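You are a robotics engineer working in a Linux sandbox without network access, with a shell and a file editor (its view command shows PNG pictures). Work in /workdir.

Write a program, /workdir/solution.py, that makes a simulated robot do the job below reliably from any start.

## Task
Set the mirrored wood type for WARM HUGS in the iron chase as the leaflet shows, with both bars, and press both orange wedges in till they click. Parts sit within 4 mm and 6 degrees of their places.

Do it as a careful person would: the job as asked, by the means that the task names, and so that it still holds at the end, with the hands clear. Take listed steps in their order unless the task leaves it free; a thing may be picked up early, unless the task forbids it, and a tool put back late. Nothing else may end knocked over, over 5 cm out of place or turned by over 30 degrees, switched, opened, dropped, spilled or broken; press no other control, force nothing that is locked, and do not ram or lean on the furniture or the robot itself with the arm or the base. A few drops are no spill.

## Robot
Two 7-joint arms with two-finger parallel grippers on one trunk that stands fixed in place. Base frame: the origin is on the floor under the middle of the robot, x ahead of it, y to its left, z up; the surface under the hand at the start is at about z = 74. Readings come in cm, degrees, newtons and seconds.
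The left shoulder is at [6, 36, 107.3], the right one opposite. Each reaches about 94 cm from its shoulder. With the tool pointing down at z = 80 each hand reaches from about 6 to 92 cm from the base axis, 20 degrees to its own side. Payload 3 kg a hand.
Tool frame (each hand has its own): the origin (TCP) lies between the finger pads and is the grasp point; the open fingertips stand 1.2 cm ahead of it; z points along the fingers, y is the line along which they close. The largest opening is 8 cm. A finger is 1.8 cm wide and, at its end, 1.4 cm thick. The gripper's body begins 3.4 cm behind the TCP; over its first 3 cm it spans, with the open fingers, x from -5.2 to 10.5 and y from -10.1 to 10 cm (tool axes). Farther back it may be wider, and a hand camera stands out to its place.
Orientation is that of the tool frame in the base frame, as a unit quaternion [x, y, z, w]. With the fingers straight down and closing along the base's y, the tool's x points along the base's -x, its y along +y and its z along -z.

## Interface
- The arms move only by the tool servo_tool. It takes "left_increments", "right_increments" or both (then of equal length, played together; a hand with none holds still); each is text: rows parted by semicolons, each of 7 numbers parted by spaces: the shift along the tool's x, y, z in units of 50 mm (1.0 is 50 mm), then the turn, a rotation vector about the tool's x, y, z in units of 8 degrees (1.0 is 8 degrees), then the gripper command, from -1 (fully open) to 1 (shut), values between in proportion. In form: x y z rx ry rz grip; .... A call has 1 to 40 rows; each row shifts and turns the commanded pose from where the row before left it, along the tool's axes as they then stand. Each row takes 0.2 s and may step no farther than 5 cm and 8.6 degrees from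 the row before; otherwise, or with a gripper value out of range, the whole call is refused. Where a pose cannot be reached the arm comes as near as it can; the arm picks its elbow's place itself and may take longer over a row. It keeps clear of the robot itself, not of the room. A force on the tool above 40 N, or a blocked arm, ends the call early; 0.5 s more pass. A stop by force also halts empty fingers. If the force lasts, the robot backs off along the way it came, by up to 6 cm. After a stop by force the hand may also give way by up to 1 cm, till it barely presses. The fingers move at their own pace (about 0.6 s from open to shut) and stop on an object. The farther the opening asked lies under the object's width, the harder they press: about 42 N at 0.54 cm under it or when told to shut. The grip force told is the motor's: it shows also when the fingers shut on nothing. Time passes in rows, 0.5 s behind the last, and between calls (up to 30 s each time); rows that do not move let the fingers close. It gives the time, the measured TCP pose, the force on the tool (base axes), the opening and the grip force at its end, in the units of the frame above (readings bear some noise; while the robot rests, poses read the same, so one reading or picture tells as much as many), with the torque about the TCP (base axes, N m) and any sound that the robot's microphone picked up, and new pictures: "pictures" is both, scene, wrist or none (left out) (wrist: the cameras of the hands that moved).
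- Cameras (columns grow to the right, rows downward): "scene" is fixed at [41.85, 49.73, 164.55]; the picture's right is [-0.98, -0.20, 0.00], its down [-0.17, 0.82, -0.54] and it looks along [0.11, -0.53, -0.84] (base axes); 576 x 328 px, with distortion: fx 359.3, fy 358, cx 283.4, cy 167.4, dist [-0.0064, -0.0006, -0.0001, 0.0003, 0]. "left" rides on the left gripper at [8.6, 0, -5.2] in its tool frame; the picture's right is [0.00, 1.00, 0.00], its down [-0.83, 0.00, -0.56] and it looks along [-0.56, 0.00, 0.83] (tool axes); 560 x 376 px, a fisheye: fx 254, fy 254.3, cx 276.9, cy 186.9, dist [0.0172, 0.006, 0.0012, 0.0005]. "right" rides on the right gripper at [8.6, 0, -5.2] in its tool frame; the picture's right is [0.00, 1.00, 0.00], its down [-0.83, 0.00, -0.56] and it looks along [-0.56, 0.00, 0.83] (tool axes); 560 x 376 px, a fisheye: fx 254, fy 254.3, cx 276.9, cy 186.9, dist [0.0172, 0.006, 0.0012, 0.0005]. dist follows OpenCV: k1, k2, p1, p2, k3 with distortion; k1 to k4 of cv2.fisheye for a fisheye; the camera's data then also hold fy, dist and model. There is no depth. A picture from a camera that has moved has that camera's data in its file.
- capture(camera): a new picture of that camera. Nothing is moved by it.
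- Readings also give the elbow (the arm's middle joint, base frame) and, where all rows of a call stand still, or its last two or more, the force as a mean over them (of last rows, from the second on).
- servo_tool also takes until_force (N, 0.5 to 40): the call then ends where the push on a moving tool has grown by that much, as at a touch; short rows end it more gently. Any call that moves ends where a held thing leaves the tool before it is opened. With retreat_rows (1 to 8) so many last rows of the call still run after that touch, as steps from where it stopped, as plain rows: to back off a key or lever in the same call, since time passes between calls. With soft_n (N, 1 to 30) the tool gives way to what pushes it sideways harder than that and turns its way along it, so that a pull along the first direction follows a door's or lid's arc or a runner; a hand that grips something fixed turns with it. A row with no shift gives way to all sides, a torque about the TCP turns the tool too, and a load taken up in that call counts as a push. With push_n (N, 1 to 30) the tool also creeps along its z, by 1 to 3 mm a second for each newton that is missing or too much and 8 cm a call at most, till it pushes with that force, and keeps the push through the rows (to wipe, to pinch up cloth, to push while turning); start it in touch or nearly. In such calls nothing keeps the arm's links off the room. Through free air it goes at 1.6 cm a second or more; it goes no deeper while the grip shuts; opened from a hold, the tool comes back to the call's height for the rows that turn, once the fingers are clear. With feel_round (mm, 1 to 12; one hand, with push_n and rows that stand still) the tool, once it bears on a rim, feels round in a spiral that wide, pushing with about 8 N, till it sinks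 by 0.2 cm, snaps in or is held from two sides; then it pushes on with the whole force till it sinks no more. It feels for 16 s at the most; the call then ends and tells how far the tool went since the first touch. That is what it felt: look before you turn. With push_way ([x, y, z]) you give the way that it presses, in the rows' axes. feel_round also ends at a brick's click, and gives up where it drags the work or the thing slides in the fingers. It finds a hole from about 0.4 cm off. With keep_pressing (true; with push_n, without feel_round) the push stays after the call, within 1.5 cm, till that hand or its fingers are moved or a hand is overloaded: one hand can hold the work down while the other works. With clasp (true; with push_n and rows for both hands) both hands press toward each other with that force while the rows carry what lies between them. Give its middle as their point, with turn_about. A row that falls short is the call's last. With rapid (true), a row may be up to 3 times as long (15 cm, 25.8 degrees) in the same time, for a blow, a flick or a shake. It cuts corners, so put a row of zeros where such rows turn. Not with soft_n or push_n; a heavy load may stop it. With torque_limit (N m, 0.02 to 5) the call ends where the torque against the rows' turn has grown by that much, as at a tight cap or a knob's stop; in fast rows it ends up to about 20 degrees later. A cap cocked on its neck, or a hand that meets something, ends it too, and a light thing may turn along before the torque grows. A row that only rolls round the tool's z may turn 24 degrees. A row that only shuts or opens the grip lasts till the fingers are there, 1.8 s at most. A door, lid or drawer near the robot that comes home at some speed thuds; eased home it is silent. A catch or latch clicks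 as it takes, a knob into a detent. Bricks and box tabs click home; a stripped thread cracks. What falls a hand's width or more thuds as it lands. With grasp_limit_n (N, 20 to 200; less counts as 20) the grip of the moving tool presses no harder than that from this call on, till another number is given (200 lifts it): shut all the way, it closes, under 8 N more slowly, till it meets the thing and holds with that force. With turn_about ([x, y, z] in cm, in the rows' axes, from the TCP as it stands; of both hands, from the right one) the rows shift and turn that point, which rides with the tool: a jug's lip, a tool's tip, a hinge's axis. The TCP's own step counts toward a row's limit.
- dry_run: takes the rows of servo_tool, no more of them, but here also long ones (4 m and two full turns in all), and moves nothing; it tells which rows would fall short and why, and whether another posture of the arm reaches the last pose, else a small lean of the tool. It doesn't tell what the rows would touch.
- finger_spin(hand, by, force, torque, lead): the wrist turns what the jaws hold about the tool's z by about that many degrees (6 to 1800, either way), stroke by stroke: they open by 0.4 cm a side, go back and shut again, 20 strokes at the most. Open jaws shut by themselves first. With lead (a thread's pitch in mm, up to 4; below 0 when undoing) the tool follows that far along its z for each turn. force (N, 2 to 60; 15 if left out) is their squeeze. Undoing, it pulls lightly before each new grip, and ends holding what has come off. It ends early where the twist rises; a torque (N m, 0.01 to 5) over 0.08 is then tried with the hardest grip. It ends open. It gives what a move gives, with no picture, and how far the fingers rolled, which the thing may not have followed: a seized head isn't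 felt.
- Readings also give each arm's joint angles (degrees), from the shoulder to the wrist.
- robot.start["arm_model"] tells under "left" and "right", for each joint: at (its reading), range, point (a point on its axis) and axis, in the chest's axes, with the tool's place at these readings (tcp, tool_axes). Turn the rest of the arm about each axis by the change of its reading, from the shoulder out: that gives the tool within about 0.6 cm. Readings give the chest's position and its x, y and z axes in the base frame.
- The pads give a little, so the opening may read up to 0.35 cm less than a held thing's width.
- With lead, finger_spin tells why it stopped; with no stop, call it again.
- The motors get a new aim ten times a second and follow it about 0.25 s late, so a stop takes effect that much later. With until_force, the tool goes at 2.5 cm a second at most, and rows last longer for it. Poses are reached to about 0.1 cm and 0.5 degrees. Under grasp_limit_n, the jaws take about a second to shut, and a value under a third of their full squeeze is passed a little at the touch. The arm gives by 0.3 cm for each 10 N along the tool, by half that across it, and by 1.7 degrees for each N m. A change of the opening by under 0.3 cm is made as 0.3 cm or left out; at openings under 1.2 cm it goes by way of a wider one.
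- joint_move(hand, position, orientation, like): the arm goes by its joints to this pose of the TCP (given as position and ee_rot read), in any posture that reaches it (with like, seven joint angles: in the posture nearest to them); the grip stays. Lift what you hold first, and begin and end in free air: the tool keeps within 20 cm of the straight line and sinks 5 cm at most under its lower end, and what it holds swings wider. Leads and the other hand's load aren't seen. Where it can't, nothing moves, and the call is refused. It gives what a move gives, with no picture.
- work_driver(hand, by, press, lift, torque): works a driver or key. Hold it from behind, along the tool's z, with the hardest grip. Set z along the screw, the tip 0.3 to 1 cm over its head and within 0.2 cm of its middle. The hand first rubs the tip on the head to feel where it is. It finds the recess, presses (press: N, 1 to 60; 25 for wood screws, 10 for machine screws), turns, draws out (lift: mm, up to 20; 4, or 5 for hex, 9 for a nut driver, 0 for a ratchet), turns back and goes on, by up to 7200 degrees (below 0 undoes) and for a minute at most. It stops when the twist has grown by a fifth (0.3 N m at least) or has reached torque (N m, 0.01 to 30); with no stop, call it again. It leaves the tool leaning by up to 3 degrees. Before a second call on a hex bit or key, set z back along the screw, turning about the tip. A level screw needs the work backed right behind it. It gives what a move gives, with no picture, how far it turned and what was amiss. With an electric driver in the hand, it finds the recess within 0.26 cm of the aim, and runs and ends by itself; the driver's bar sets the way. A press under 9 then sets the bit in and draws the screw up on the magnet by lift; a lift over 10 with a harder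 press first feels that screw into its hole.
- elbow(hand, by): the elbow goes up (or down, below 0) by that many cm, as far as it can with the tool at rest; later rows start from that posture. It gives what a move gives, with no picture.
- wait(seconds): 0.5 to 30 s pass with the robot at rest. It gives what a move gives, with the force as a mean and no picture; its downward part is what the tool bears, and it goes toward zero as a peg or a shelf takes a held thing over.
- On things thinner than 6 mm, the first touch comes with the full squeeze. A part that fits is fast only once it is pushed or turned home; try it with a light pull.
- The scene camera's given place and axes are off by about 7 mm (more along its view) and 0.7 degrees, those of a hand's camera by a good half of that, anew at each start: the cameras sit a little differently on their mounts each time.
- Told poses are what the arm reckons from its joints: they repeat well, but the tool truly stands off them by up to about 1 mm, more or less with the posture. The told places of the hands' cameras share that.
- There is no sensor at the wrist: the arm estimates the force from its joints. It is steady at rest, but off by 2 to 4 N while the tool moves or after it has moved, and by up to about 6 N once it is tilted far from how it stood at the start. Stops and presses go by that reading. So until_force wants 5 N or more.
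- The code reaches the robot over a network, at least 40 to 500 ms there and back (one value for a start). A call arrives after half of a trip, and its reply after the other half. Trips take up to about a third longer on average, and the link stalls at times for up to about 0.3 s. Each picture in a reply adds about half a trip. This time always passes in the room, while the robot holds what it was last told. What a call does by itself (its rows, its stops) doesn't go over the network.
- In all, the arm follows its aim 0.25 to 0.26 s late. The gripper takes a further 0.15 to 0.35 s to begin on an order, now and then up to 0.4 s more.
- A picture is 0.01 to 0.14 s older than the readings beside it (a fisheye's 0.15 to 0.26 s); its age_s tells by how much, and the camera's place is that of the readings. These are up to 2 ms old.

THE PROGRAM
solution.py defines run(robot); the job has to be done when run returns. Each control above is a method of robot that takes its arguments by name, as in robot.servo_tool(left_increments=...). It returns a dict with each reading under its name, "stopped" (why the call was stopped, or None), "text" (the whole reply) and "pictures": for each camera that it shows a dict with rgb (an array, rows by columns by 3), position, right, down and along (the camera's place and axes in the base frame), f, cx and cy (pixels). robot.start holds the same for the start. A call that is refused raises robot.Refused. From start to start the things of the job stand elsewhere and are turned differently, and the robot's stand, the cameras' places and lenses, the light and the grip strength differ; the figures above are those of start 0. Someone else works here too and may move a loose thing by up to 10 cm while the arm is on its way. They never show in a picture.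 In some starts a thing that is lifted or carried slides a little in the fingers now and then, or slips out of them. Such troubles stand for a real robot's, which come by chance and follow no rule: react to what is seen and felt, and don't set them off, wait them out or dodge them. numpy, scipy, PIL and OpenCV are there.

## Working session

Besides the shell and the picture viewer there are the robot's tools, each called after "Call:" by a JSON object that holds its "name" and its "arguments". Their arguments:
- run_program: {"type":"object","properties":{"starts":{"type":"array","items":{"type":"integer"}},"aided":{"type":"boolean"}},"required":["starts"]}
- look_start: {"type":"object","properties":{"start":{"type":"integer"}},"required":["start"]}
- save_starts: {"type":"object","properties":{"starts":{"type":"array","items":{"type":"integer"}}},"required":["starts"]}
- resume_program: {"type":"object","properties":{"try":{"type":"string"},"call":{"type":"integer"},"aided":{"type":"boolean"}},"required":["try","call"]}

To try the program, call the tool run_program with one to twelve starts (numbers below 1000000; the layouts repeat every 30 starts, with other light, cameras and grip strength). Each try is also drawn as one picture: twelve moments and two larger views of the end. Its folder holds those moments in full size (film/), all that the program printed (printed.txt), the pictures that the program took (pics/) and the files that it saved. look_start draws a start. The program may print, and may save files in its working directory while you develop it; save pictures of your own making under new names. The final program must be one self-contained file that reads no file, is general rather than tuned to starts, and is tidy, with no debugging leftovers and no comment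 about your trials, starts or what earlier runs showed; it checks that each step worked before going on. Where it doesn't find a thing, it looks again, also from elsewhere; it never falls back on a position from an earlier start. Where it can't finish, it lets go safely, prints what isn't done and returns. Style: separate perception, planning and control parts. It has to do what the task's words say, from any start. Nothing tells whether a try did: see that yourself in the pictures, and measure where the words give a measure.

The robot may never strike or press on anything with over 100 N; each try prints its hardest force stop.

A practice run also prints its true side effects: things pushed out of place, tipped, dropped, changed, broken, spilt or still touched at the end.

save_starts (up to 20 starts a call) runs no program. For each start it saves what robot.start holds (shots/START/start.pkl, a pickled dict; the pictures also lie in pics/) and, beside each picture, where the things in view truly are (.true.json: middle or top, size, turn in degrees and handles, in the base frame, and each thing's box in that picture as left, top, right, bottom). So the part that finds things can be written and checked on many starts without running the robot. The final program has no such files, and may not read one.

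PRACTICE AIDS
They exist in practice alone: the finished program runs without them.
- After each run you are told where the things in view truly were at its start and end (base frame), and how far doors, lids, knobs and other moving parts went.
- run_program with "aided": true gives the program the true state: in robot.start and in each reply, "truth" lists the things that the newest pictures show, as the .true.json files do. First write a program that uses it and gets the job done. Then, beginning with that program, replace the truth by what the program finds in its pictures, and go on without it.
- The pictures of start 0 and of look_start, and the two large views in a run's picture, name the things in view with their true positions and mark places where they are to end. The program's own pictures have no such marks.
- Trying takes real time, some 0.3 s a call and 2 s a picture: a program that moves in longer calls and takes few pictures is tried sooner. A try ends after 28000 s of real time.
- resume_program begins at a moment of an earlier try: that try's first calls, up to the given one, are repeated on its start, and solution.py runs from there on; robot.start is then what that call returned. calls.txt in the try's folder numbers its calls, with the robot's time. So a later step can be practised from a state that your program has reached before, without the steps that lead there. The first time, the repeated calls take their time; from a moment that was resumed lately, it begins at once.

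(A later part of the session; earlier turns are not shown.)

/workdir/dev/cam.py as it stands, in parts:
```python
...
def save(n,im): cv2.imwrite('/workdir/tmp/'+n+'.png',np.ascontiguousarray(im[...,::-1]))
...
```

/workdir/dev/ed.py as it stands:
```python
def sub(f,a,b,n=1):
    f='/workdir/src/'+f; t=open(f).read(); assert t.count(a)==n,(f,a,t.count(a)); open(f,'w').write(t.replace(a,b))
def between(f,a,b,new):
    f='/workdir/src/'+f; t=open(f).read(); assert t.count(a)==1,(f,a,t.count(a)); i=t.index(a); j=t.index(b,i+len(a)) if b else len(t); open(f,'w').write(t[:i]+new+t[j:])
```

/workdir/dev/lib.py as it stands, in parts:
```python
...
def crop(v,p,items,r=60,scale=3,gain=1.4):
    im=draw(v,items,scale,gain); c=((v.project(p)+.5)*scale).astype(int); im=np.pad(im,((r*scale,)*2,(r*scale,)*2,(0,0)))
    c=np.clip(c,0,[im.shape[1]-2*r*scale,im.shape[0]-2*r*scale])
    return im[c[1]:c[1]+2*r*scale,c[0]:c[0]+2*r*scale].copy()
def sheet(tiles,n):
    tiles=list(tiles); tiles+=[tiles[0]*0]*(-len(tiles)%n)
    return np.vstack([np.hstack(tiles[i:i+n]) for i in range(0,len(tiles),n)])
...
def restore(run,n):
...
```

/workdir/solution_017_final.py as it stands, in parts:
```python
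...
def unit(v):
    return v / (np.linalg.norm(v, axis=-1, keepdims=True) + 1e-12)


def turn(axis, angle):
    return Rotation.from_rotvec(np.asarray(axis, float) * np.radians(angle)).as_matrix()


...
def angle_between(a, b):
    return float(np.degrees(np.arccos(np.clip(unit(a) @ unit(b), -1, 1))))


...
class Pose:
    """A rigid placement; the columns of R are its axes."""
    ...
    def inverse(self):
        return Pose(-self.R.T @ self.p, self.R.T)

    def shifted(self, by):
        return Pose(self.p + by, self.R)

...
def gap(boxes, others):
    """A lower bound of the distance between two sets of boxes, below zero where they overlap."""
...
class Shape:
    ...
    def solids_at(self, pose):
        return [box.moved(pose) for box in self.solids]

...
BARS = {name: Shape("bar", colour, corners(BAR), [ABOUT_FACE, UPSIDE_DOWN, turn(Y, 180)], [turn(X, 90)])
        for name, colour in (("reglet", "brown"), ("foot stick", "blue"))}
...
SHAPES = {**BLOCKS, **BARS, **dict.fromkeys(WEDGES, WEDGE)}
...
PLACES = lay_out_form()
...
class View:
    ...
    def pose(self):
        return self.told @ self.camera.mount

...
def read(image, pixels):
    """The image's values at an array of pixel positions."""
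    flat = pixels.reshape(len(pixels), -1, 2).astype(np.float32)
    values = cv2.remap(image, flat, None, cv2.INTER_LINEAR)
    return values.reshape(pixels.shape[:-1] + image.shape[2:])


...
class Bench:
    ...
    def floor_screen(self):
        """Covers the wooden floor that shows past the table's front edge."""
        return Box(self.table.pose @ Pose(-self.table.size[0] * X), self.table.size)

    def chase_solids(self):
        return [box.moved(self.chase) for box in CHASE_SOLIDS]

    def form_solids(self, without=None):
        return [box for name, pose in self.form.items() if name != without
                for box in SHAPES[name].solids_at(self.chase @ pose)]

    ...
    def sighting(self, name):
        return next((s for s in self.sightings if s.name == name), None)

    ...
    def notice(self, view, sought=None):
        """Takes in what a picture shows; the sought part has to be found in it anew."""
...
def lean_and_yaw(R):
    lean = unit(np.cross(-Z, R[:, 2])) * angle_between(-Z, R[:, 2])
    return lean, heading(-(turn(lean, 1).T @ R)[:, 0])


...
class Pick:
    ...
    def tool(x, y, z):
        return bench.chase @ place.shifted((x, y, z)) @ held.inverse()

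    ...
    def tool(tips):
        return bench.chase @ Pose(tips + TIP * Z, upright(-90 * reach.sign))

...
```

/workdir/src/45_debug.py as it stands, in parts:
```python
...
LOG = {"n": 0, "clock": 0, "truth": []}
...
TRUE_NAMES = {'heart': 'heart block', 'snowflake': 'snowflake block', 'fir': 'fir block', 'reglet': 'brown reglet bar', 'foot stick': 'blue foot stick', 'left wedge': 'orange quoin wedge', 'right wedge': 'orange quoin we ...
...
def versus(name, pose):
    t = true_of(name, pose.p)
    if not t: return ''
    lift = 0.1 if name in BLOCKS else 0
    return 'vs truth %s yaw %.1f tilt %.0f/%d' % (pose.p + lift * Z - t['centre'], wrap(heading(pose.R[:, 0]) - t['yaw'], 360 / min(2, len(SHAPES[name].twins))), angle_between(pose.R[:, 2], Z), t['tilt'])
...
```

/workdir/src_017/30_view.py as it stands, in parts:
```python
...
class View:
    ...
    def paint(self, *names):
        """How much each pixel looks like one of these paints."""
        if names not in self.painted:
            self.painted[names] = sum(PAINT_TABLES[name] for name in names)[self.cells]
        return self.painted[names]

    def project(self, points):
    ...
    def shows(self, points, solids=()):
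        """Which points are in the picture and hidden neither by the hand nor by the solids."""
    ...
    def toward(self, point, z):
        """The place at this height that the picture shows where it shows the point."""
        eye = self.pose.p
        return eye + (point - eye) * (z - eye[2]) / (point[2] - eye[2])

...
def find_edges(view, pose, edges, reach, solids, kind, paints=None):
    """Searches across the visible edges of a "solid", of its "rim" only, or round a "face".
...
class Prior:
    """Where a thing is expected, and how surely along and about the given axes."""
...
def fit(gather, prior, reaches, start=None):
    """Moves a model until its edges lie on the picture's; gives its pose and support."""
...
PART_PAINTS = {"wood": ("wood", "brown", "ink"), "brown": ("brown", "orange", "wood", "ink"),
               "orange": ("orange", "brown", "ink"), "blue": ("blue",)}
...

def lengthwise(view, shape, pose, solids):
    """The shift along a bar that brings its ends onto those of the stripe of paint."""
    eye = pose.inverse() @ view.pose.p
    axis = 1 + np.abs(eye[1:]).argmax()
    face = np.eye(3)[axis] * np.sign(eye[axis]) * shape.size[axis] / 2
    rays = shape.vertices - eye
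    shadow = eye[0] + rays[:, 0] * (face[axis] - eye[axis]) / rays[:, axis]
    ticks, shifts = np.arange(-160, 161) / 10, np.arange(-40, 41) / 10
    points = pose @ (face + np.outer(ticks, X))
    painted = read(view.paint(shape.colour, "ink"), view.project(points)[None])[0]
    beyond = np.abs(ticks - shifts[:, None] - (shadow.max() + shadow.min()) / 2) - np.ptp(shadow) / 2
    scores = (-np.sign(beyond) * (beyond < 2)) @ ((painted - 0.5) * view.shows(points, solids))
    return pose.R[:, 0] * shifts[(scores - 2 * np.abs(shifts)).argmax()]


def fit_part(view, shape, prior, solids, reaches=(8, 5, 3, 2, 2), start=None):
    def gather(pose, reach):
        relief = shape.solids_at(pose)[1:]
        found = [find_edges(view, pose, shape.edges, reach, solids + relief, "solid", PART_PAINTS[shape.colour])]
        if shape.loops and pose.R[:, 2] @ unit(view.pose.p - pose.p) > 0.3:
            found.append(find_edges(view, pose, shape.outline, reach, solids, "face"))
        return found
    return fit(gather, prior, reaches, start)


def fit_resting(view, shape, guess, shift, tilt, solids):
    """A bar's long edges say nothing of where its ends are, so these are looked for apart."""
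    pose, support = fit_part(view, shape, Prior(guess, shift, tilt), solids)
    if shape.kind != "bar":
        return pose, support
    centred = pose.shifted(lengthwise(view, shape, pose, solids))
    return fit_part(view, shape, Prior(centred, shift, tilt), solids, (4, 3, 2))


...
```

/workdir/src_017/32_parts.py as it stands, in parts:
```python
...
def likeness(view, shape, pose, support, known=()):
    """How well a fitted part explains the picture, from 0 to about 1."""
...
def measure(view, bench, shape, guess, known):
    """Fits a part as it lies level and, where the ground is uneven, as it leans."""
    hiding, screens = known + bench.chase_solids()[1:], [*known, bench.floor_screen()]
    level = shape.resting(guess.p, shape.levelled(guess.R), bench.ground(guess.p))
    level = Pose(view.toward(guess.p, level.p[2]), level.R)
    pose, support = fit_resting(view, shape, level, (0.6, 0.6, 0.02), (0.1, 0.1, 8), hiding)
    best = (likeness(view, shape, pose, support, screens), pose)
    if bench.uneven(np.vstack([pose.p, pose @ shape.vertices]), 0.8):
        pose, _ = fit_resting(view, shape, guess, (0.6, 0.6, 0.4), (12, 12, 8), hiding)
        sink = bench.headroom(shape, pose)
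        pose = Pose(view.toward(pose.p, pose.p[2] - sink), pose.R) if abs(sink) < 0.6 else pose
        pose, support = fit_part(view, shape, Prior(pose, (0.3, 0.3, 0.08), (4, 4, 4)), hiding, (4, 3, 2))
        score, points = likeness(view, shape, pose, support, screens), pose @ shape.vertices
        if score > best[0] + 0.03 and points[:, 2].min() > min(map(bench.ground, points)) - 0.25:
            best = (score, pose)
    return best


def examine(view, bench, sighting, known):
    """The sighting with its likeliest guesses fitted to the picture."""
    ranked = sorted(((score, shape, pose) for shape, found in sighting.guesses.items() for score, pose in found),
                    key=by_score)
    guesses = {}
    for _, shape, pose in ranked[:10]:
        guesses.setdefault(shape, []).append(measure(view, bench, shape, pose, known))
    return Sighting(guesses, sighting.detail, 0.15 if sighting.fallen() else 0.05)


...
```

```bash
cd /workdir && for r in 018_start51 018_start53 018_start57 018_start54 018_start50; do echo $r; grep -E "view|DROP|SETBACK|PICK" runs/$r/log.txt | awk '/DROP (reglet|foot|right wedge)/{f=1} f' | cut -c1-60 | awk '{ if ($2=="view") printf "%s ", $3; else printf "[%s %s %s] ", $2,$3,$4 }' | cut -c1-900; echo; done
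```

```text
018_start51
[DROP reglet [0.62] [SETBACK reglet DRILL] 47 48 49 [PICK reglet left] 50 51 52 [PICK reglet right] 53 54 55 [PICK snowflake left] 56 [DROP snowflake [1.02] [SETBACK snowflake DRILL] 57 [PICK snowflake left] 58 59 [PICK snowflake right] 60 61 [PICK snowflake left] 62 63 64 [PICK S right] 65 66 67 [PICK G left] 68 [DROP G [-1.95] [SETBACK G DRILL] 69 [PICK G right] 70 71 [PICK G left] 72 73 74 [PICK U right] 75 76 77 [PICK H right] 78 79 80 [PICK fir right] 81 82 83 [PICK foot stick] 84 [DROP foot stick] [SETBACK foot stick] 85 [SETBACK foot stick] 86 [SETBACK foot stick] 87 [SETBACK foot stick] 88 [SETBACK foot stick] 89 [PICK foot stick] [SETBACK foot stick] 90 [SETBACK foot stick] 91 92 [SETBACK foot stick] 93 94 [SETBACK foot stick] 

018_start53
[DROP reglet [] [SETBACK reglet DRILL] 49 50 [SETBACK reglet there] 51 [SETBACK reglet there] 52 [SETBACK reglet there] 53 [SETBACK reglet there] 54 [SETBACK reglet there] 55 [PICK reglet left] [SETBACK reglet the] 56 [SETBACK reglet there] 57 [SETBACK reglet there] 

018_start57
[DROP reglet [] [SETBACK reglet DRILL] 51 52 [SETBACK reglet there] 53 54 55 56 57 58 59 60 61 62 63 64 65 66 67 68 69 [SETBACK reglet the] 70 71 72 73 74 75 76 77 78 79 80 81 82 83 84 85 86 [SETBACK reglet the] 87 88 89 90 91 92 93 94 95 96 97 98 99 100 101 102 103 104 [SETBACK reglet the] 105 106 107 108 109 110 111 112 113 114 115 116 117 118 119 120 121 122 123 [PICK reglet right] [SETBACK reglet the] 124 125 126 127 128 129 130 131 132 133 134 135 [SETBACK reglet there] 136 [PICK reglet right] [SETBACK reglet the] 137 138 [SETBACK reglet there] 

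018_start54
[DROP reglet [-1.07] [SETBACK reglet DRILL] 51 52 53 [PICK snowflake left] 54 [DROP snowflake [-0.] [SETBACK snowflake DRILL] 55 56 [PICK S left] 57 58 59 [PICK G left] 60 61 [PICK G left] 62 63 64 [PICK U right] 65 [DROP U [] [SETBACK U DRILL] 66 67 [PICK H left] 68 69 70 [PICK fir right] 71 72 73 [PICK foot stick] 74 [DROP foot stick] [SETBACK foot stick] 75 [SETBACK foot stick] 76 [PICK foot stick] 77 78 79 80 [PICK left wedge] 81 82 [PICK left wedge] 83 84 85 [PICK right wedge] 86 87 [PICK right wedge] 88 89 [PICK right wedge] 90 [DROP right wedge] [SETBACK right wedge] 91 [PICK right wedge] 92 93 [PICK right wedge] 94 95 [PICK right wedge] 96 97 [PICK right wedge] 98 99 100 101 

018_start50
[DROP foot stick] [SETBACK foot stick] 107 [PICK foot stick] 108 109 110 111 [PICK left wedge] 112 113 [PICK left wedge] 114 115 [PICK left wedge] 116 117 118 [PICK right wedge] 119 120 [PICK right wedge] 121 122 [PICK right wedge] 123 [DROP right wedge] [SETBACK right wedge] 124 125 126 [SETBACK right wedge] 127 128 129 130 131 132 133 134 135 136 137 138 139 [SETBACK right wedge] 140 [PICK right wedge] 141 142 143 144 
```

```bash
cd /workdir && cat > dev/t_tri.py <<'E'
exec(open('/workdir/dev/lib.py').read())
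cases=[('018_start51','foot stick',[85,86,87,88,89]),('018_start51','foot stick',[90,91,92,93,94]),('018_start53','reglet',[49,50,51,52,53]),('018_start50','right wedge',[124,125,126,139,140])]
tiles=[]
for run,name,ns in cases:
    for n in ns:
        v,B=restore(run,n)
        t=min([t for t in v.truth if t['name']==TRUE_NAMES[name]],key=lambda t:np.linalg.norm(B.chase@PLACES[name].p-t['centre']),default=None)
        print(run,n,v.tool.p,lean_and_yaw(v.tool.R),v.pose.p,t and (t['centre'],t['yaw'],t['tilt']))
        tiles.append(crop(v,B.chase@PLACES[name].p,[],r=140 if name in BARS else 70,scale=1 if name in BARS else 2))
save('a',sheet(tiles,5))
E
python dev/t_tri.py
```

```text
018_start51 85 [57.74 -6.4  85.31] (array([-0.11, -0.04,  0.  ]), 44.56074207132475) [ 51.18 -12.43  89.95] ([55.7, -5.9, 76.7], 83.0, 50)
018_start51 86 [55.89 -5.97 85.77] (array([-0.25,  0.23,  0.  ]), -85.056088122655) [55.57  2.4  91.2 ] ([55.7, -5.9, 76.7], 83.0, 50)
018_start51 87 [55.71 -5.98 86.29] (array([-0.2 ,  0.26,  0.  ]), 165.99148151233913) [64.29 -8.42 90.9 ] ([55.7, -5.9, 76.7], 83.0, 50)
018_start51 88 [55.11 -6.67 85.31] (array([ 0., -0.,  0.]), 76.03132096803824) [ 52.67 -15.21  89.96] ([55.7, -5.9, 76.7], 83.0, 50)
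018_start51 89 [55.6  -5.9  86.47] (array([-0.16, -0.02,  0.  ]), 106.26020470831197) [ 57.79 -14.5   91.15] ([55.7, -5.9, 76.7], 83.0, 50)
018_start51 90 [55.68 -5.88 86.02] (array([ 0.03, -0.16,  0.  ]), 113.82738521051162) [ 58.99 -14.13  90.65] ([55.7, -5.7, 76.8], 82.0, 7)
018_start51 91 [55.69 -5.75 85.96] (array([ 0.15,  0.33, -0.  ]), -85.056088122655) [55.36  2.59 91.44] ([55.7, -5.7, 76.8], 82.0, 7)
018_start51 92 [55.7  -7.76 85.17] (array([ 0.16,  0.01, -0.  ]), -86.27344175893985) [55.55  0.6  90.65] ([55.7, -5.7, 76.8], 82.0, 7)
018_start51 93 [55.55 -7.63 85.29] (array([ 0.07, -0.09,  0.  ]), 74.79464076411102) [ 52.9  -16.15  89.92] ([55.7, -5.7, 76.8], 82.0, 7)
018_start51 94 [55.86 -5.86 86.3 ] (array([-0.25, -0.05,  0.  ]), 76.1019367583897) [ 53.4  -14.4   90.99] ([55.7, -5.7, 76.8], 82.0, 7)
018_start53 49 [61.69 13.27 85.34] (array([ 0.32, -0.02,  0.  ]), -97.38016305368012) [63.13 22.2  91.53] ([60.0, 13.2, 76.2], 81.0, 89)
018_start53 50 [59.8  13.13 85.02] (array([ 0.16, -0.01,  0.  ]), -98.18854782207326) [61.39 22.01 91.19] ([60.0, 13.2, 76.2], 81.0, 89)
018_start53 51 [59.96 13.1  85.06] (array([ 0.25,  0.03, -0.  ]), -38.17448901039529) [53.03 18.93 91.22] ([60.0, 13.2, 76.2], 81.0, 89)
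018_start53 52 [58.06 14.28 84.78] (array([ -5.81, -13.82,   0.  ]), -67.70084946512775) [53.63 23.33 89.09] ([60.0, 13.2, 76.2], 81.0, 89)
018_start53 53 [60.36 13.   85.04] (array([ 0., -0.,  0.]), -68.23812569992558) [57.28 21.54 91.18] ([60.0, 13.2, 76.2], 81.0, 89)
018_start50 124 [50.41  3.74 82.37] (array([ 0.09,  0.24, -0.  ]), 86.92119419913082) [49.67 -5.28 87.98] ([50.5, 4.3, 76.7], 87.0, 24)
018_start50 125 [52.83 -6.55 92.97] (array([-0.23,  0.11,  0.  ]), 0.11459152082900122) [43.81 -6.28 98.58] ([50.5, 4.3, 76.7], 87.0, 24)
018_start50 126 [50.19  4.36 82.61] (array([-0.16,  0.03,  0.  ]), -110.6169423560728) [53.31 12.9  88.48] ([50.5, 4.3, 76.7], 87.0, 24)
018_start50 139 [50.14  4.32 82.56] (array([-0.07, -0.09,  0.  ]), -80.66793203280895) [48.57 13.25 88.4 ] ([50.5, 4.3, 76.7], 87.0, 24)
018_start50 140 [50.45  3.7  82.55] (array([ 0.3 ,  0.16, -0.  ]), 56.818717043123364) [45.26 -3.71 88.14] ([50.5, 4.3, 76.7], 87.0, 24)
```

View /workdir/tmp/a.png

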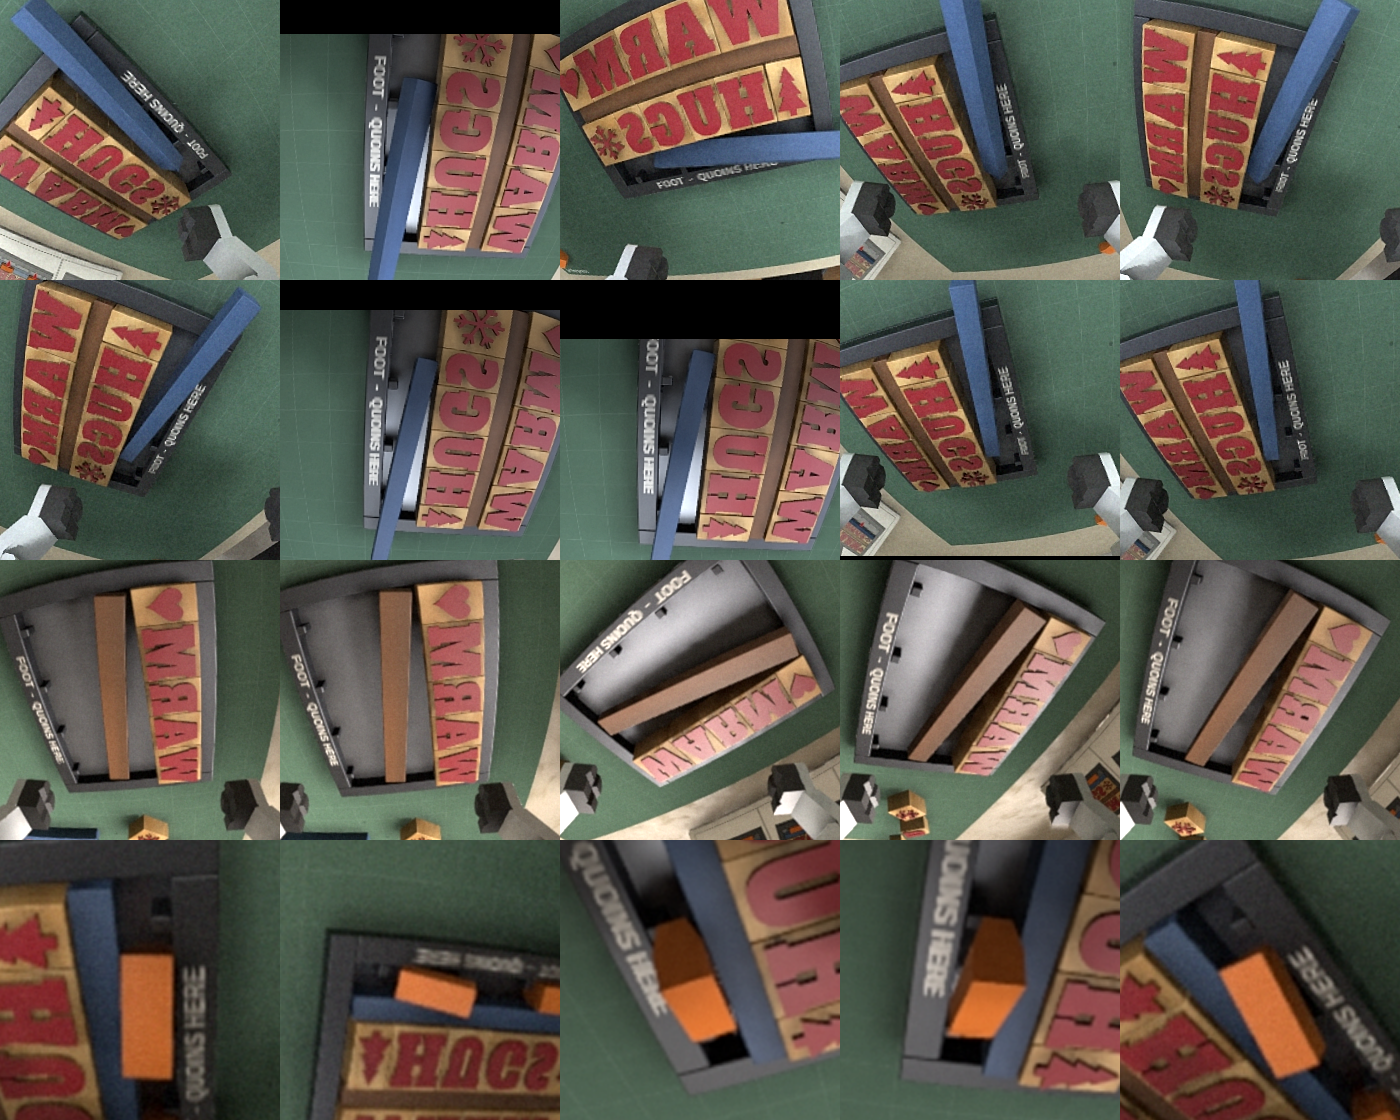

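```bash
cd /workdir && cp -r src src_018 && python - <<'E'
exec(open('dev/ed.py').read())
between('30_view.py','def fit_part(','def fit_resting(','''def fit_part(views, shape, prior, solids, reaches=(8, 5, 3, 2, 2), start=None):
    def gather(pose, reach):
        hiding, paints = solids + shape.solids_at(pose)[1:], PART_PAINTS[shape.colour]
        return ([find_edges(view, pose, shape.edges, reach, hiding, "solid", paints) for view in views]
                + [find_edges(view, pose, shape.outline, reach, solids, "face") for view in views
                   if shape.loops and pose.R[:, 2] @ unit(view.pose.p - pose.p) > 0.3])
    return fit(gather, prior, reaches, start)


''')
sub('30_view.py','fit_part(view, shape','fit_part([view], shape',2)
sub('32_parts.py','fit_part(view, shape','fit_part([view], shape',2)
sub('32_parts.py','def examine(','''def triangulate(views, bench, shape, guess):
    """Fits a part to views from different sides, which also tell how high it lies and how it leans."""
    known = bench.form_solids()
    hiding, screens = known + bench.chase_solids()[1:], [*known, bench.floor_screen()]
    best = (0, guess)
    for rise, roll in itertools.product((0, -0.8, 0.8, 1.6, 2.4), (0, 45, 90, 135) if shape.kind == "bar" else [0]):
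        pose = Pose(views[0].toward(guess.p, guess.p[2] + rise), guess.R @ turn(X, roll))
        pose, _ = fit_part(views, shape, Prior(pose, (0.8, 0.8, 0.8), (15, 15, 10)), hiding, (14, 9, 5, 3))
        if shape.kind == "bar":
            pose = pose.shifted(lengthwise(views, shape, pose, hiding))
        pose, support = fit_part(views, shape, Prior(pose, (0.3, 0.3, 0.3), (8, 8, 8)), hiding, (4, 3, 2))
        score = np.mean([likeness(view, shape, pose, support, screens) for view in views])
        if gap(shape.solids_at(pose), [bench.table, bench.board, *bench.chase_solids(), *known]) > -0.4:
            best = min(best, (score, pose), key=by_score)
    return best


def examine(''')
between('30_view.py','def lengthwise(','def fit_part(','''def lengthwise(views, shape, pose, solids):
    """The shift along a bar that brings its ends onto those of the stripe of paint."""
    ticks, shifts = np.arange(-160, 161) / 10, np.arange(-40, 41) / 10
    scores = -2 * np.abs(shifts)
    for view in views:
        eye = pose.inverse() @ view.pose.p
        axis = 1 + np.abs(eye[1:]).argmax()
        face = np.eye(3)[axis] * np.sign(eye[axis]) * shape.size[axis] / 2
        rays = shape.vertices - eye
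        shadow = eye[0] + rays[:, 0] * (face[axis] - eye[axis]) / rays[:, axis]
        points = pose @ (face + np.outer(ticks, X))
        painted = read(view.paint(shape.colour, "ink"), view.project(points)[None])[0]
        beyond = np.abs(ticks - shifts[:, None] - (shadow.max() + shadow.min()) / 2) - np.ptp(shadow) / 2
        scores += (-np.sign(beyond) * (beyond < 2)) @ ((painted - 0.5) * view.shows(points, solids))
    return pose.R[:, 0] * shifts[scores.argmax()]


''')
sub('30_view.py','lengthwise(view, shape, pose, solids))','lengthwise([view], shape, pose, solids))')
E
cat > dev/t_tri.py <<'E'
exec(open('/workdir/dev/lib.py').read())
cases=[('018_start51','foot stick',[85,86,87,88,89]),('018_start51','foot stick',[90,91,92,93,94]),('018_start53','reglet',[49,50,51,52,53,54,55]),('018_start50','right wedge',[124,126,139,140]),('018_start57','reglet',[52,53,54,70,104])]
for run,name,ns in cases:
    shape=SHAPES[name]; print(run,name)
    for n in ns:
        v,B=restore(run,n); B.notice(v,sought=name); s=B.sighting(name); LOG['truth']=v.truth
        if not s: print(n,'none'); continue
        sc,g=s.guesses[shape][0]; print(n,'single %.2f'%sc,versus(name,g))
        for m in ns:
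            if m==n: continue
            w,_=restore(run,m); a,b=(unit(x.pose.p-g.p) for x in (v,w)); side=np.cross(a,b)@g.R[:,0]
            t=time.time(); sc,p=triangulate([v,w],B,shape,g)
            print('     +',m,'par %.0f side %.2f'%(angle_between(a,b),abs(side)),'%.2f'%sc,versus(name,p),'%.1fs'%(time.time()-t))
E
python dev/t_tri.py
```

```text
018_start51 foot stick
85 single 0.84 vs truth [ 0.11 -0.12 -0.49] yaw 0.7 tilt 21/50
     + 86 par 56 side 0.17 0.85 vs truth [ 0.   -0.06 -0.  ] yaw 0.4 tilt 128/50 2.1s
     + 87 par 49 side 0.63 0.79 vs truth [-0.   -0.05  0.02] yaw 0.3 tilt 129/50 2.0s
     + 88 par 11 side 0.08 0.85 vs truth [ 0.05 -0.03 -0.12] yaw 0.5 tilt 128/50 2.2s
     + 89 par 24 side 0.34 0.84 vs truth [ 0.01 -0.05 -0.  ] yaw 0.3 tilt 129/50 2.0s
86 single 0.91 vs truth [-0.02 -0.05  0.01] yaw 0.5 tilt 129/50
     + 85 par 58 side 0.17 0.85 vs truth [ 0.   -0.06 -0.  ] yaw 0.4 tilt 128/50 1.9s
     + 87 par 49 side 0.53 0.84 vs truth [-0.02 -0.05 -0.01] yaw 0.4 tilt 129/50 2.0s
     + 88 par 65 side 0.06 0.87 vs truth [ 0.01 -0.05  0.01] yaw 0.4 tilt 128/50 2.0s
     + 89 par 61 side 0.22 0.89 vs truth [-0.02 -0.06 -0.07] yaw 0.4 tilt 129/50 2.1s
87 single 0.53 vs truth [-0.59 -0.69 -0.86] yaw -3.2 tilt 0/50
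     + 85 par 48 side 0.62 0.79 vs truth [-0.   -0.05  0.02] yaw 0.3 tilt 129/50 2.0s
     + 86 par 46 side 0.51 0.84 vs truth [-0.02 -0.05 -0.01] yaw 0.4 tilt 129/50 1.9s
     + 88 par 46 side 0.49 0.81 vs truth [ 0.01 -0.05  0.03] yaw 0.2 tilt 129/50 2.0s
     + 89 par 29 side 0.27 0.83 vs truth [ 0.   -0.05  0.02] yaw 0.3 tilt 129/50 2.0s
88 single 0.77 vs truth [-0.07  0.01  0.34] yaw 0.3 tilt 23/50
     + 85 par 11 side 0.09 0.85 vs truth [ 0.05 -0.03 -0.12] yaw 0.5 tilt 128/50 2.0s
     + 86 par 67 side 0.06 0.87 vs truth [ 0.01 -0.05  0.01] yaw 0.4 tilt 128/50 2.1s
     + 87 par 49 side 0.49 0.81 vs truth [ 0.01 -0.05  0.04] yaw 0.2 tilt 129/50 2.1s
     + 89 par 19 side 0.23 0.87 vs truth [ 0.01 -0.05  0.01] yaw 0.3 tilt 129/50 2.1s
89 single 0.69 vs truth [-0.01 -0.02 -0.18] yaw 0.1 tilt 76/50
     + 85 par 24 side 0.34 0.84 vs truth [ 0.01 -0.05 -0.  ] yaw 0.3 tilt 129/50 2.0s
     + 86 par 60 side 0.22 0.89 vs truth [-0.02 -0.06 -0.07] yaw 0.4 tilt 129/50 2.1s
     + 87 par 30 side 0.27 0.82 vs truth [ 0.   -0.05  0.02] yaw 0.3 tilt 129/50 1.9s
     + 88 par 18 side 0.23 0.87 vs truth [ 0.01 -0.05  0.01] yaw 0.3 tilt 129/50 1.9s
018_start51 foot stick
90 single 0.83 vs truth [ 0.06 -0.08 -0.15] yaw -0.5 tilt 6/7
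     + 91 par 61 side 0.32 0.84 vs truth [ 0.07 -0.08 -0.11] yaw -0.2 tilt 7/7 1.8s
     + 92 par 56 side 0.31 0.82 vs truth [-0.01 -0.07 -0.32] yaw -0.2 tilt 7/7 1.8s
     + 93 par 22 side 0.25 0.79 vs truth [ 0.08 -0.08 -0.08] yaw -0.4 tilt 7/7 1.8s
     + 94 par 19 side 0.26 0.82 vs truth [ 0.09 -0.1  -0.09] yaw -0.5 tilt 7/7 1.9s
91 single 0.79 vs truth [-0.05 -2.15 -0.95] yaw 1.0 tilt 0/7
     + 90 par 58 side 0.28 0.84 vs truth [ 0.07 -0.08 -0.11] yaw -0.2 tilt 7/7 1.8s
     + 92 par 4 side 0.02 0.75 vs truth [ 0.08 -0.09 -0.01] yaw 0.4 tilt 8/7 1.7s
     + 93 par 65 side 0.02 0.80 vs truth [ 0.07 -0.09 -0.04] yaw -0.2 tilt 7/7 1.7s
     + 94 par 57 side 0.00 0.83 vs truth [ 0.07 -0.11 -0.06] yaw -0.3 tilt 7/7 1.7s
92 single 0.80 vs truth [-0.15 -1.89 -0.95] yaw 0.6 tilt 0/7
     + 90 par 54 side 0.28 0.82 vs truth [-0.01 -0.07 -0.32] yaw -0.2 tilt 7/7 1.6s
     + 91 par 4 side 0.02 0.75 vs truth [ 0.08 -0.09 -0.  ] yaw 0.4 tilt 8/7 1.7s
     + 93 par 61 side 0.03 0.73 vs truth [ 0.07 -0.08 -0.06] yaw 0.0 tilt 7/7 1.7s
     + 94 par 54 side 0.01 0.77 vs truth [ 0.07 -0.11 -0.1 ] yaw 0.0 tilt 7/7 1.8s
93 single 0.84 vs truth [ 0.13 -0.09 -0.05] yaw -0.3 tilt 8/7
     + 90 par 22 side 0.25 0.79 vs truth [ 0.08 -0.08 -0.08] yaw -0.4 tilt 7/7 2.1s
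     + 91 par 68 side 0.01 0.81 vs truth [ 0.07 -0.09 -0.05] yaw -0.3 tilt 7/7 1.9s
     + 92 par 63 side 0.02 0.76 vs truth [ 0.1  -0.09 -0.06] yaw -0.0 tilt 8/7 2.0s
     + 94 par 7 side 0.02 0.85 vs truth [ 0.09 -0.15  0.04] yaw -0.5 tilt 8/7 2.0s
94 single 0.85 vs truth [ 0.21 -0.05 -0.96] yaw 0.4 tilt 0/7
     + 90 par 18 side 0.27 0.82 vs truth [ 0.09 -0.1  -0.09] yaw -0.5 tilt 173/7 2.0s
     + 91 par 58 side 0.01 0.84 vs truth [ 0.07 -0.12 -0.07] yaw -0.3 tilt 7/7 2.0s
     + 92 par 53 side 0.01 0.77 vs truth [ 0.07 -0.11 -0.1 ] yaw 0.0 tilt 7/7 1.9s
     + 93 par 7 side 0.02 0.85 vs truth [ 0.1  -0.14  0.  ] yaw -0.4 tilt 8/7 2.1s
018_start53 reglet
49 single 0.85 vs truth [-0.16 -0.09 -0.65] yaw 1.1 tilt 90/89
     + 50 par 5 side 0.08 0.80 vs truth [-0.05 -0.    0.02] yaw 0.4 tilt 95/89 1.7s
     + 51 par 34 side 0.45 0.70 vs truth [-0.04 -0.01  0.03] yaw 0.4 tilt 92/89 1.7s
     + 52 par 31 side 0.44 0.70 vs truth [-0.04  0.01  0.02] yaw 0.4 tilt 92/89 1.7s
     + 53 par 18 side 0.27 0.75 vs truth [-0.03  0.01  0.06] yaw 0.4 tilt 92/89 1.7s
     + 54 par 4 side 0.06 0.81 vs truth [-0.05 -0.01 -0.01] yaw 0.4 tilt 93/89 1.8s
     + 55 par 33 side 0.45 0.70 vs truth [-0.04 -0.02  0.04] yaw 0.4 tilt 92/89 1.7s
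50 single 0.75 vs truth [-0.05 -0.1  -0.65] yaw 0.8 tilt 90/89
     + 49 par 5 side 0.08 0.80 vs truth [-0.05 -0.01  0.02] yaw 0.4 tilt 95/89 1.5s
     + 51 par 29 side 0.38 0.72 vs truth [-0.   -0.02 -0.01] yaw 0.4 tilt 90/89 1.7s
     + 52 par 26 side 0.38 0.71 vs truth [-0.   -0.01 -0.  ] yaw 0.4 tilt 90/89 1.8s
     + 53 par 13 side 0.19 0.76 vs truth [-0.01 -0.02 -0.01] yaw 0.4 tilt 91/89 1.6s
     + 54 par 1 side 0.02 0.80 vs truth [-0.04 -0.03 -0.1 ] yaw 0.4 tilt 94/89 1.6s
     + 55 par 28 side 0.37 0.71 vs truth [-0.01 -0.02  0.01] yaw 0.4 tilt 91/89 1.7s
51 single 0.59 vs truth [ 0.34  0.12 -0.64] yaw -1.7 tilt 90/89
     + 49 par 34 side 0.44 0.70 vs truth [-0.04 -0.01  0.03] yaw 0.4 tilt 92/89 1.7s
     + 50 par 29 side 0.37 0.72 vs truth [-0.   -0.02 -0.  ] yaw 0.4 tilt 90/89 1.7s
     + 52 par 16 side 0.06 0.61 vs truth [ 0.01 -0.   -0.03] yaw 0.4 tilt 91/89 1.7s
     + 53 par 16 side 0.18 0.66 vs truth [-0.    0.   -0.01] yaw 0.4 tilt 89/89 1.7s
     + 54 par 29 side 0.38 0.70 vs truth [ 0.   -0.01 -0.02] yaw 0.4 tilt 90/89 1.7s
     + 55 par 1 side 0.01 0.61 vs truth [ 0.01 -0.02 -0.02] yaw 0.5 tilt 91/89 1.7s
52 single 0.61 vs truth [ 0.35 -0.15 -0.64] yaw -2.1 tilt 90/89
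     + 49 par 31 side 0.44 0.70 vs truth [-0.04  0.01  0.02] yaw 0.4 tilt 92/89 1.7s
     + 50 par 26 side 0.38 0.71 vs truth [-0.   -0.01 -0.01] yaw 0.4 tilt 90/89 1.6s
     + 51 par 15 side 0.07 0.61 vs truth [ 0.01 -0.   -0.03] yaw 0.4 tilt 91/89 1.7s
     + 53 par 14 side 0.22 0.65 vs truth [-0.    0.01 -0.01] yaw 0.4 tilt 91/89 1.8s
     + 54 par 27 side 0.39 0.70 vs truth [ 0.    0.   -0.01] yaw 0.4 tilt 90/89 1.7s
     + 55 par 16 side 0.07 0.61 vs truth [ 0.03 -0.01 -0.06] yaw 0.3 tilt 91/89 1.7s
53 single 0.64 vs truth [ 0.13 -0.14 -0.64] yaw -0.6 tilt 90/89
     + 49 par 18 side 0.27 0.75 vs truth [-0.03  0.01  0.06] yaw 0.4 tilt 92/89 1.7s
     + 50 par 13 side 0.19 0.75 vs truth [-0.01 -0.02 -0.01] yaw 0.4 tilt 91/89 1.8s
     + 51 par 16 side 0.18 0.66 vs truth [-0.    0.   -0.01] yaw 0.4 tilt 91/89 1.7s
     + 52 par 15 side 0.21 0.65 vs truth [-0.    0.01 -0.01] yaw 0.4 tilt 91/89 1.7s
     + 54 par 14 side 0.21 0.75 vs truth [-0.   -0.   -0.02] yaw 0.4 tilt 91/89 1.6s
     + 55 par 16 side 0.17 0.66 vs truth [-0.01 -0.03  0.01] yaw 0.5 tilt 91/89 1.7s
54 single 0.78 vs truth [-0.09 -0.26 -0.24] yaw 0.6 tilt 96/89
     + 49 par 4 side 0.06 0.81 vs truth [-0.05 -0.01 -0.01] yaw 0.4 tilt 93/89 1.7s
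     + 50 par 1 side 0.02 0.81 vs truth [-0.03 -0.03 -0.1 ] yaw 0.4 tilt 93/89 1.7s
     + 51 par 30 side 0.38 0.70 vs truth [ 0.   -0.   -0.02] yaw 0.4 tilt 90/89 1.6s
     + 52 par 27 side 0.38 0.70 vs truth [ 0.    0.   -0.01] yaw 0.4 tilt 90/89 1.7s
     + 53 par 14 side 0.20 0.75 vs truth [-0.   -0.01 -0.02] yaw 0.4 tilt 91/89 1.7s
     + 55 par 30 side 0.38 0.70 vs truth [ 0.   -0.02 -0.01] yaw 0.4 tilt 91/89 1.7s
55 single 0.58 vs truth [-0.39 -0.06  0.34] yaw 1.3 tilt 10/89
     + 49 par 35 side 0.43 0.70 vs truth [-0.04 -0.01  0.04] yaw 0.4 tilt 92/89 1.7s
     + 50 par 30 side 0.36 0.71 vs truth [-0.01 -0.02  0.01] yaw 0.4 tilt 91/89 1.7s
     + 51 par 1 side 0.01 0.61 vs truth [ 0.01 -0.01 -0.03] yaw 0.4 tilt 91/89 1.8s
     + 52 par 17 side 0.07 0.61 vs truth [ 0.03 -0.01 -0.06] yaw 0.3 tilt 91/89 1.8s
     + 53 par 17 side 0.17 0.65 vs truth [-0.01 -0.02  0.01] yaw 0.5 tilt 91/89 1.8s
     + 54 par 31 side 0.37 0.70 vs truth [ 0.   -0.02 -0.01] yaw 0.4 tilt 91/89 1.8s
018_start50 right wedge
124 none
126 single 0.58 vs truth [ 0.03 -0.26 -0.57] yaw 1.4 tilt 7/24
     + 124 par 75 side 0.17 0.56 vs truth [ 0.08 -0.04 -0.01] yaw -0.8 tilt 24/24 0.4s
     + 139 par 18 side 0.22 0.78 vs truth [ 0.09 -0.04  0.  ] yaw -0.3 tilt 23/24 0.4s
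     + 140 par 74 side 0.38 0.64 vs truth [-0.02 -0.35 -0.42] yaw -0.7 tilt 23/24 0.4s
139 single 0.57 vs truth [ 0.14 -0.68 -0.68] yaw -2.6 tilt 10/24
     + 124 par 74 side 0.16 0.57 vs truth [-0.03  0.18  0.62] yaw -1.0 tilt 18/24 0.4s
     + 126 par 17 side 0.21 0.78 vs truth [ 0.09 -0.04  0.01] yaw -0.3 tilt 23/24 0.4s
     + 140 par 68 side 0.05 0.50 vs truth [ 0.07 -0.08  0.07] yaw -0.7 tilt 22/24 0.4s
140 single 0.65 vs truth [-0.29 -0.26  0.3 ] yaw -3.5 tilt 17/24
     + 124 par 19 side 0.29 0.63 vs truth [-0.14 -0.02  0.01] yaw -0.7 tilt 24/24 0.4s
     + 126 par 78 side 0.29 0.60 vs truth [ 0.04  0.2  -0.23] yaw -1.7 tilt 21/24 0.4s
     + 139 par 73 side 0.00 0.50 vs truth [ 0.07 -0.06  0.06] yaw -0.6 tilt 22/24 0.4s
018_start57 reglet
52 single 0.71 vs truth [-0.84 -1.78 -2.51] yaw 0.0 tilt 14/0
     + 53 par 21 side 0.15 0.58 vs truth [0.06 0.05 0.14] yaw -0.8 tilt 2/0 1.5s
     + 54 par 44 side 0.01 0.68 vs truth [0.08 0.06 0.2 ] yaw -1.0 tilt 3/0 1.6s
     + 70 par 49 side 0.15 0.00 vs truth [-0.84 -1.78 -2.51] yaw 0.0 tilt 14/0 1.5s
     + 104 par 53 side 0.47 0.54 vs truth [0.13 0.03 0.34] yaw -1.5 tilt 4/0 1.4s
53 single 0.72 vs truth [-0.14 -3.61 -2.63] yaw -2.6 tilt 90/0
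     + 52 par 20 side 0.15 0.58 vs truth [0.06 0.04 0.13] yaw -0.8 tilt 178/0 1.5s
     + 54 par 63 side 0.17 0.52 vs truth [0.09 0.05 0.2 ] yaw -1.0 tilt 178/0 1.5s
     + 70 par 67 side 0.02 0.36 vs truth [-0.1  -1.74  0.04] yaw -0.2 tilt 169/0 1.4s
     + 104 par 64 side 0.26 0.47 vs truth [-0.13  0.05  0.43] yaw 0.9 tilt 176/0 1.5s
54 none
70 none
104 none
```

```bash
cd /workdir && diff -r src_018 src | head -120
```

```text
diff -r src_018/30_view.py src/30_view.py
264c264
< def lengthwise(view, shape, pose, solids):
---
> def lengthwise(views, shape, pose, solids):
266,270d265
<     eye = pose.inverse() @ view.pose.p
<     axis = 1 + np.abs(eye[1:]).argmax()
<     face = np.eye(3)[axis] * np.sign(eye[axis]) * shape.size[axis] / 2
<     rays = shape.vertices - eye
<     shadow = eye[0] + rays[:, 0] * (face[axis] - eye[axis]) / rays[:, axis]
272,276c267,278
<     points = pose @ (face + np.outer(ticks, X))
<     painted = read(view.paint(shape.colour, "ink"), view.project(points)[None])[0]
<     beyond = np.abs(ticks - shifts[:, None] - (shadow.max() + shadow.min()) / 2) - np.ptp(shadow) / 2
<     scores = (-np.sign(beyond) * (beyond < 2)) @ ((painted - 0.5) * view.shows(points, solids))
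<     return pose.R[:, 0] * shifts[(scores - 2 * np.abs(shifts)).argmax()]
---
>     scores = -2 * np.abs(shifts)
>     for view in views:
>         eye = pose.inverse() @ view.pose.p
>         axis = 1 + np.abs(eye[1:]).argmax()
>         face = np.eye(3)[axis] * np.sign(eye[axis]) * shape.size[axis] / 2
>         rays = shape.vertices - eye
>         shadow = eye[0] + rays[:, 0] * (face[axis] - eye[axis]) / rays[:, axis]
>         points = pose @ (face + np.outer(ticks, X))
>         painted = read(view.paint(shape.colour, "ink"), view.project(points)[None])[0]
>         beyond = np.abs(ticks - shifts[:, None] - (shadow.max() + shadow.min()) / 2) - np.ptp(shadow) / 2
>         scores += (-np.sign(beyond) * (beyond < 2)) @ ((painted - 0.5) * view.shows(points, solids))
>     return pose.R[:, 0] * shifts[scores.argmax()]
279c281
< def fit_part(view, shape, prior, solids, reaches=(8, 5, 3, 2, 2), start=None):
---
> def fit_part(views, shape, prior, solids, reaches=(8, 5, 3, 2, 2), start=None):
281,285c283,286
<         relief = shape.solids_at(pose)[1:]
<         found = [find_edges(view, pose, shape.edges, reach, solids + relief, "solid", PART_PAINTS[shape.colour])]
<         if shape.loops and pose.R[:, 2] @ unit(view.pose.p - pose.p) > 0.3:
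<             found.append(find_edges(view, pose, shape.outline, reach, solids, "face"))
<         return found
---
>         hiding, paints = solids + shape.solids_at(pose)[1:], PART_PAINTS[shape.colour]
>         return ([find_edges(view, pose, shape.edges, reach, hiding, "solid", paints) for view in views]
>                 + [find_edges(view, pose, shape.outline, reach, solids, "face") for view in views
>                    if shape.loops and pose.R[:, 2] @ unit(view.pose.p - pose.p) > 0.3])
291c292
<     pose, support = fit_part(view, shape, Prior(guess, shift, tilt), solids)
---
>     pose, support = fit_part([view], shape, Prior(guess, shift, tilt), solids)
294,295c295,296
<     centred = pose.shifted(lengthwise(view, shape, pose, solids))
<     return fit_part(view, shape, Prior(centred, shift, tilt), solids, (4, 3, 2))
---
>     centred = pose.shifted(lengthwise([view], shape, pose, solids))
>     return fit_part([view], shape, Prior(centred, shift, tilt), solids, (4, 3, 2))
diff -r src_018/32_parts.py src/32_parts.py
190c190
<         pose, support = fit_part(view, shape, Prior(pose, (0.3, 0.3, 0.08), (4, 4, 4)), hiding, (4, 3, 2))
---
>         pose, support = fit_part([view], shape, Prior(pose, (0.3, 0.3, 0.08), (4, 4, 4)), hiding, (4, 3, 2))
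196a197,213
> def triangulate(views, bench, shape, guess):
>     """Fits a part to views from different sides, which also tell how high it lies and how it leans."""
>     known = bench.form_solids()
>     hiding, screens = known + bench.chase_solids()[1:], [*known, bench.floor_screen()]
>     best = (0, guess)
>     for rise, roll in itertools.product((0, -0.8, 0.8, 1.6, 2.4), (0, 45, 90, 135) if shape.kind == "bar" else [0]):
>         pose = Pose(views[0].toward(guess.p, guess.p[2] + rise), guess.R @ turn(X, roll))
>         pose, _ = fit_part(views, shape, Prior(pose, (0.8, 0.8, 0.8), (15, 15, 10)), hiding, (14, 9, 5, 3))
>         if shape.kind == "bar":
>             pose = pose.shifted(lengthwise(views, shape, pose, hiding))
>         pose, support = fit_part(views, shape, Prior(pose, (0.3, 0.3, 0.3), (8, 8, 8)), hiding, (4, 3, 2))
>         score = np.mean([likeness(view, shape, pose, support, screens) for view in views])
>         if gap(shape.solids_at(pose), [bench.table, bench.board, *bench.chase_solids(), *known]) > -0.4:
>             best = min(best, (score, pose), key=by_score)
>     return best
> 
> 
241c258
<         pose, support = fit_part(view, shape, prior, [], (14, 9, 5, 3, 2, 2), start)
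---
>         pose, support = fit_part([view], shape, prior, [], (14, 9, 5, 3, 2, 2), start)
```

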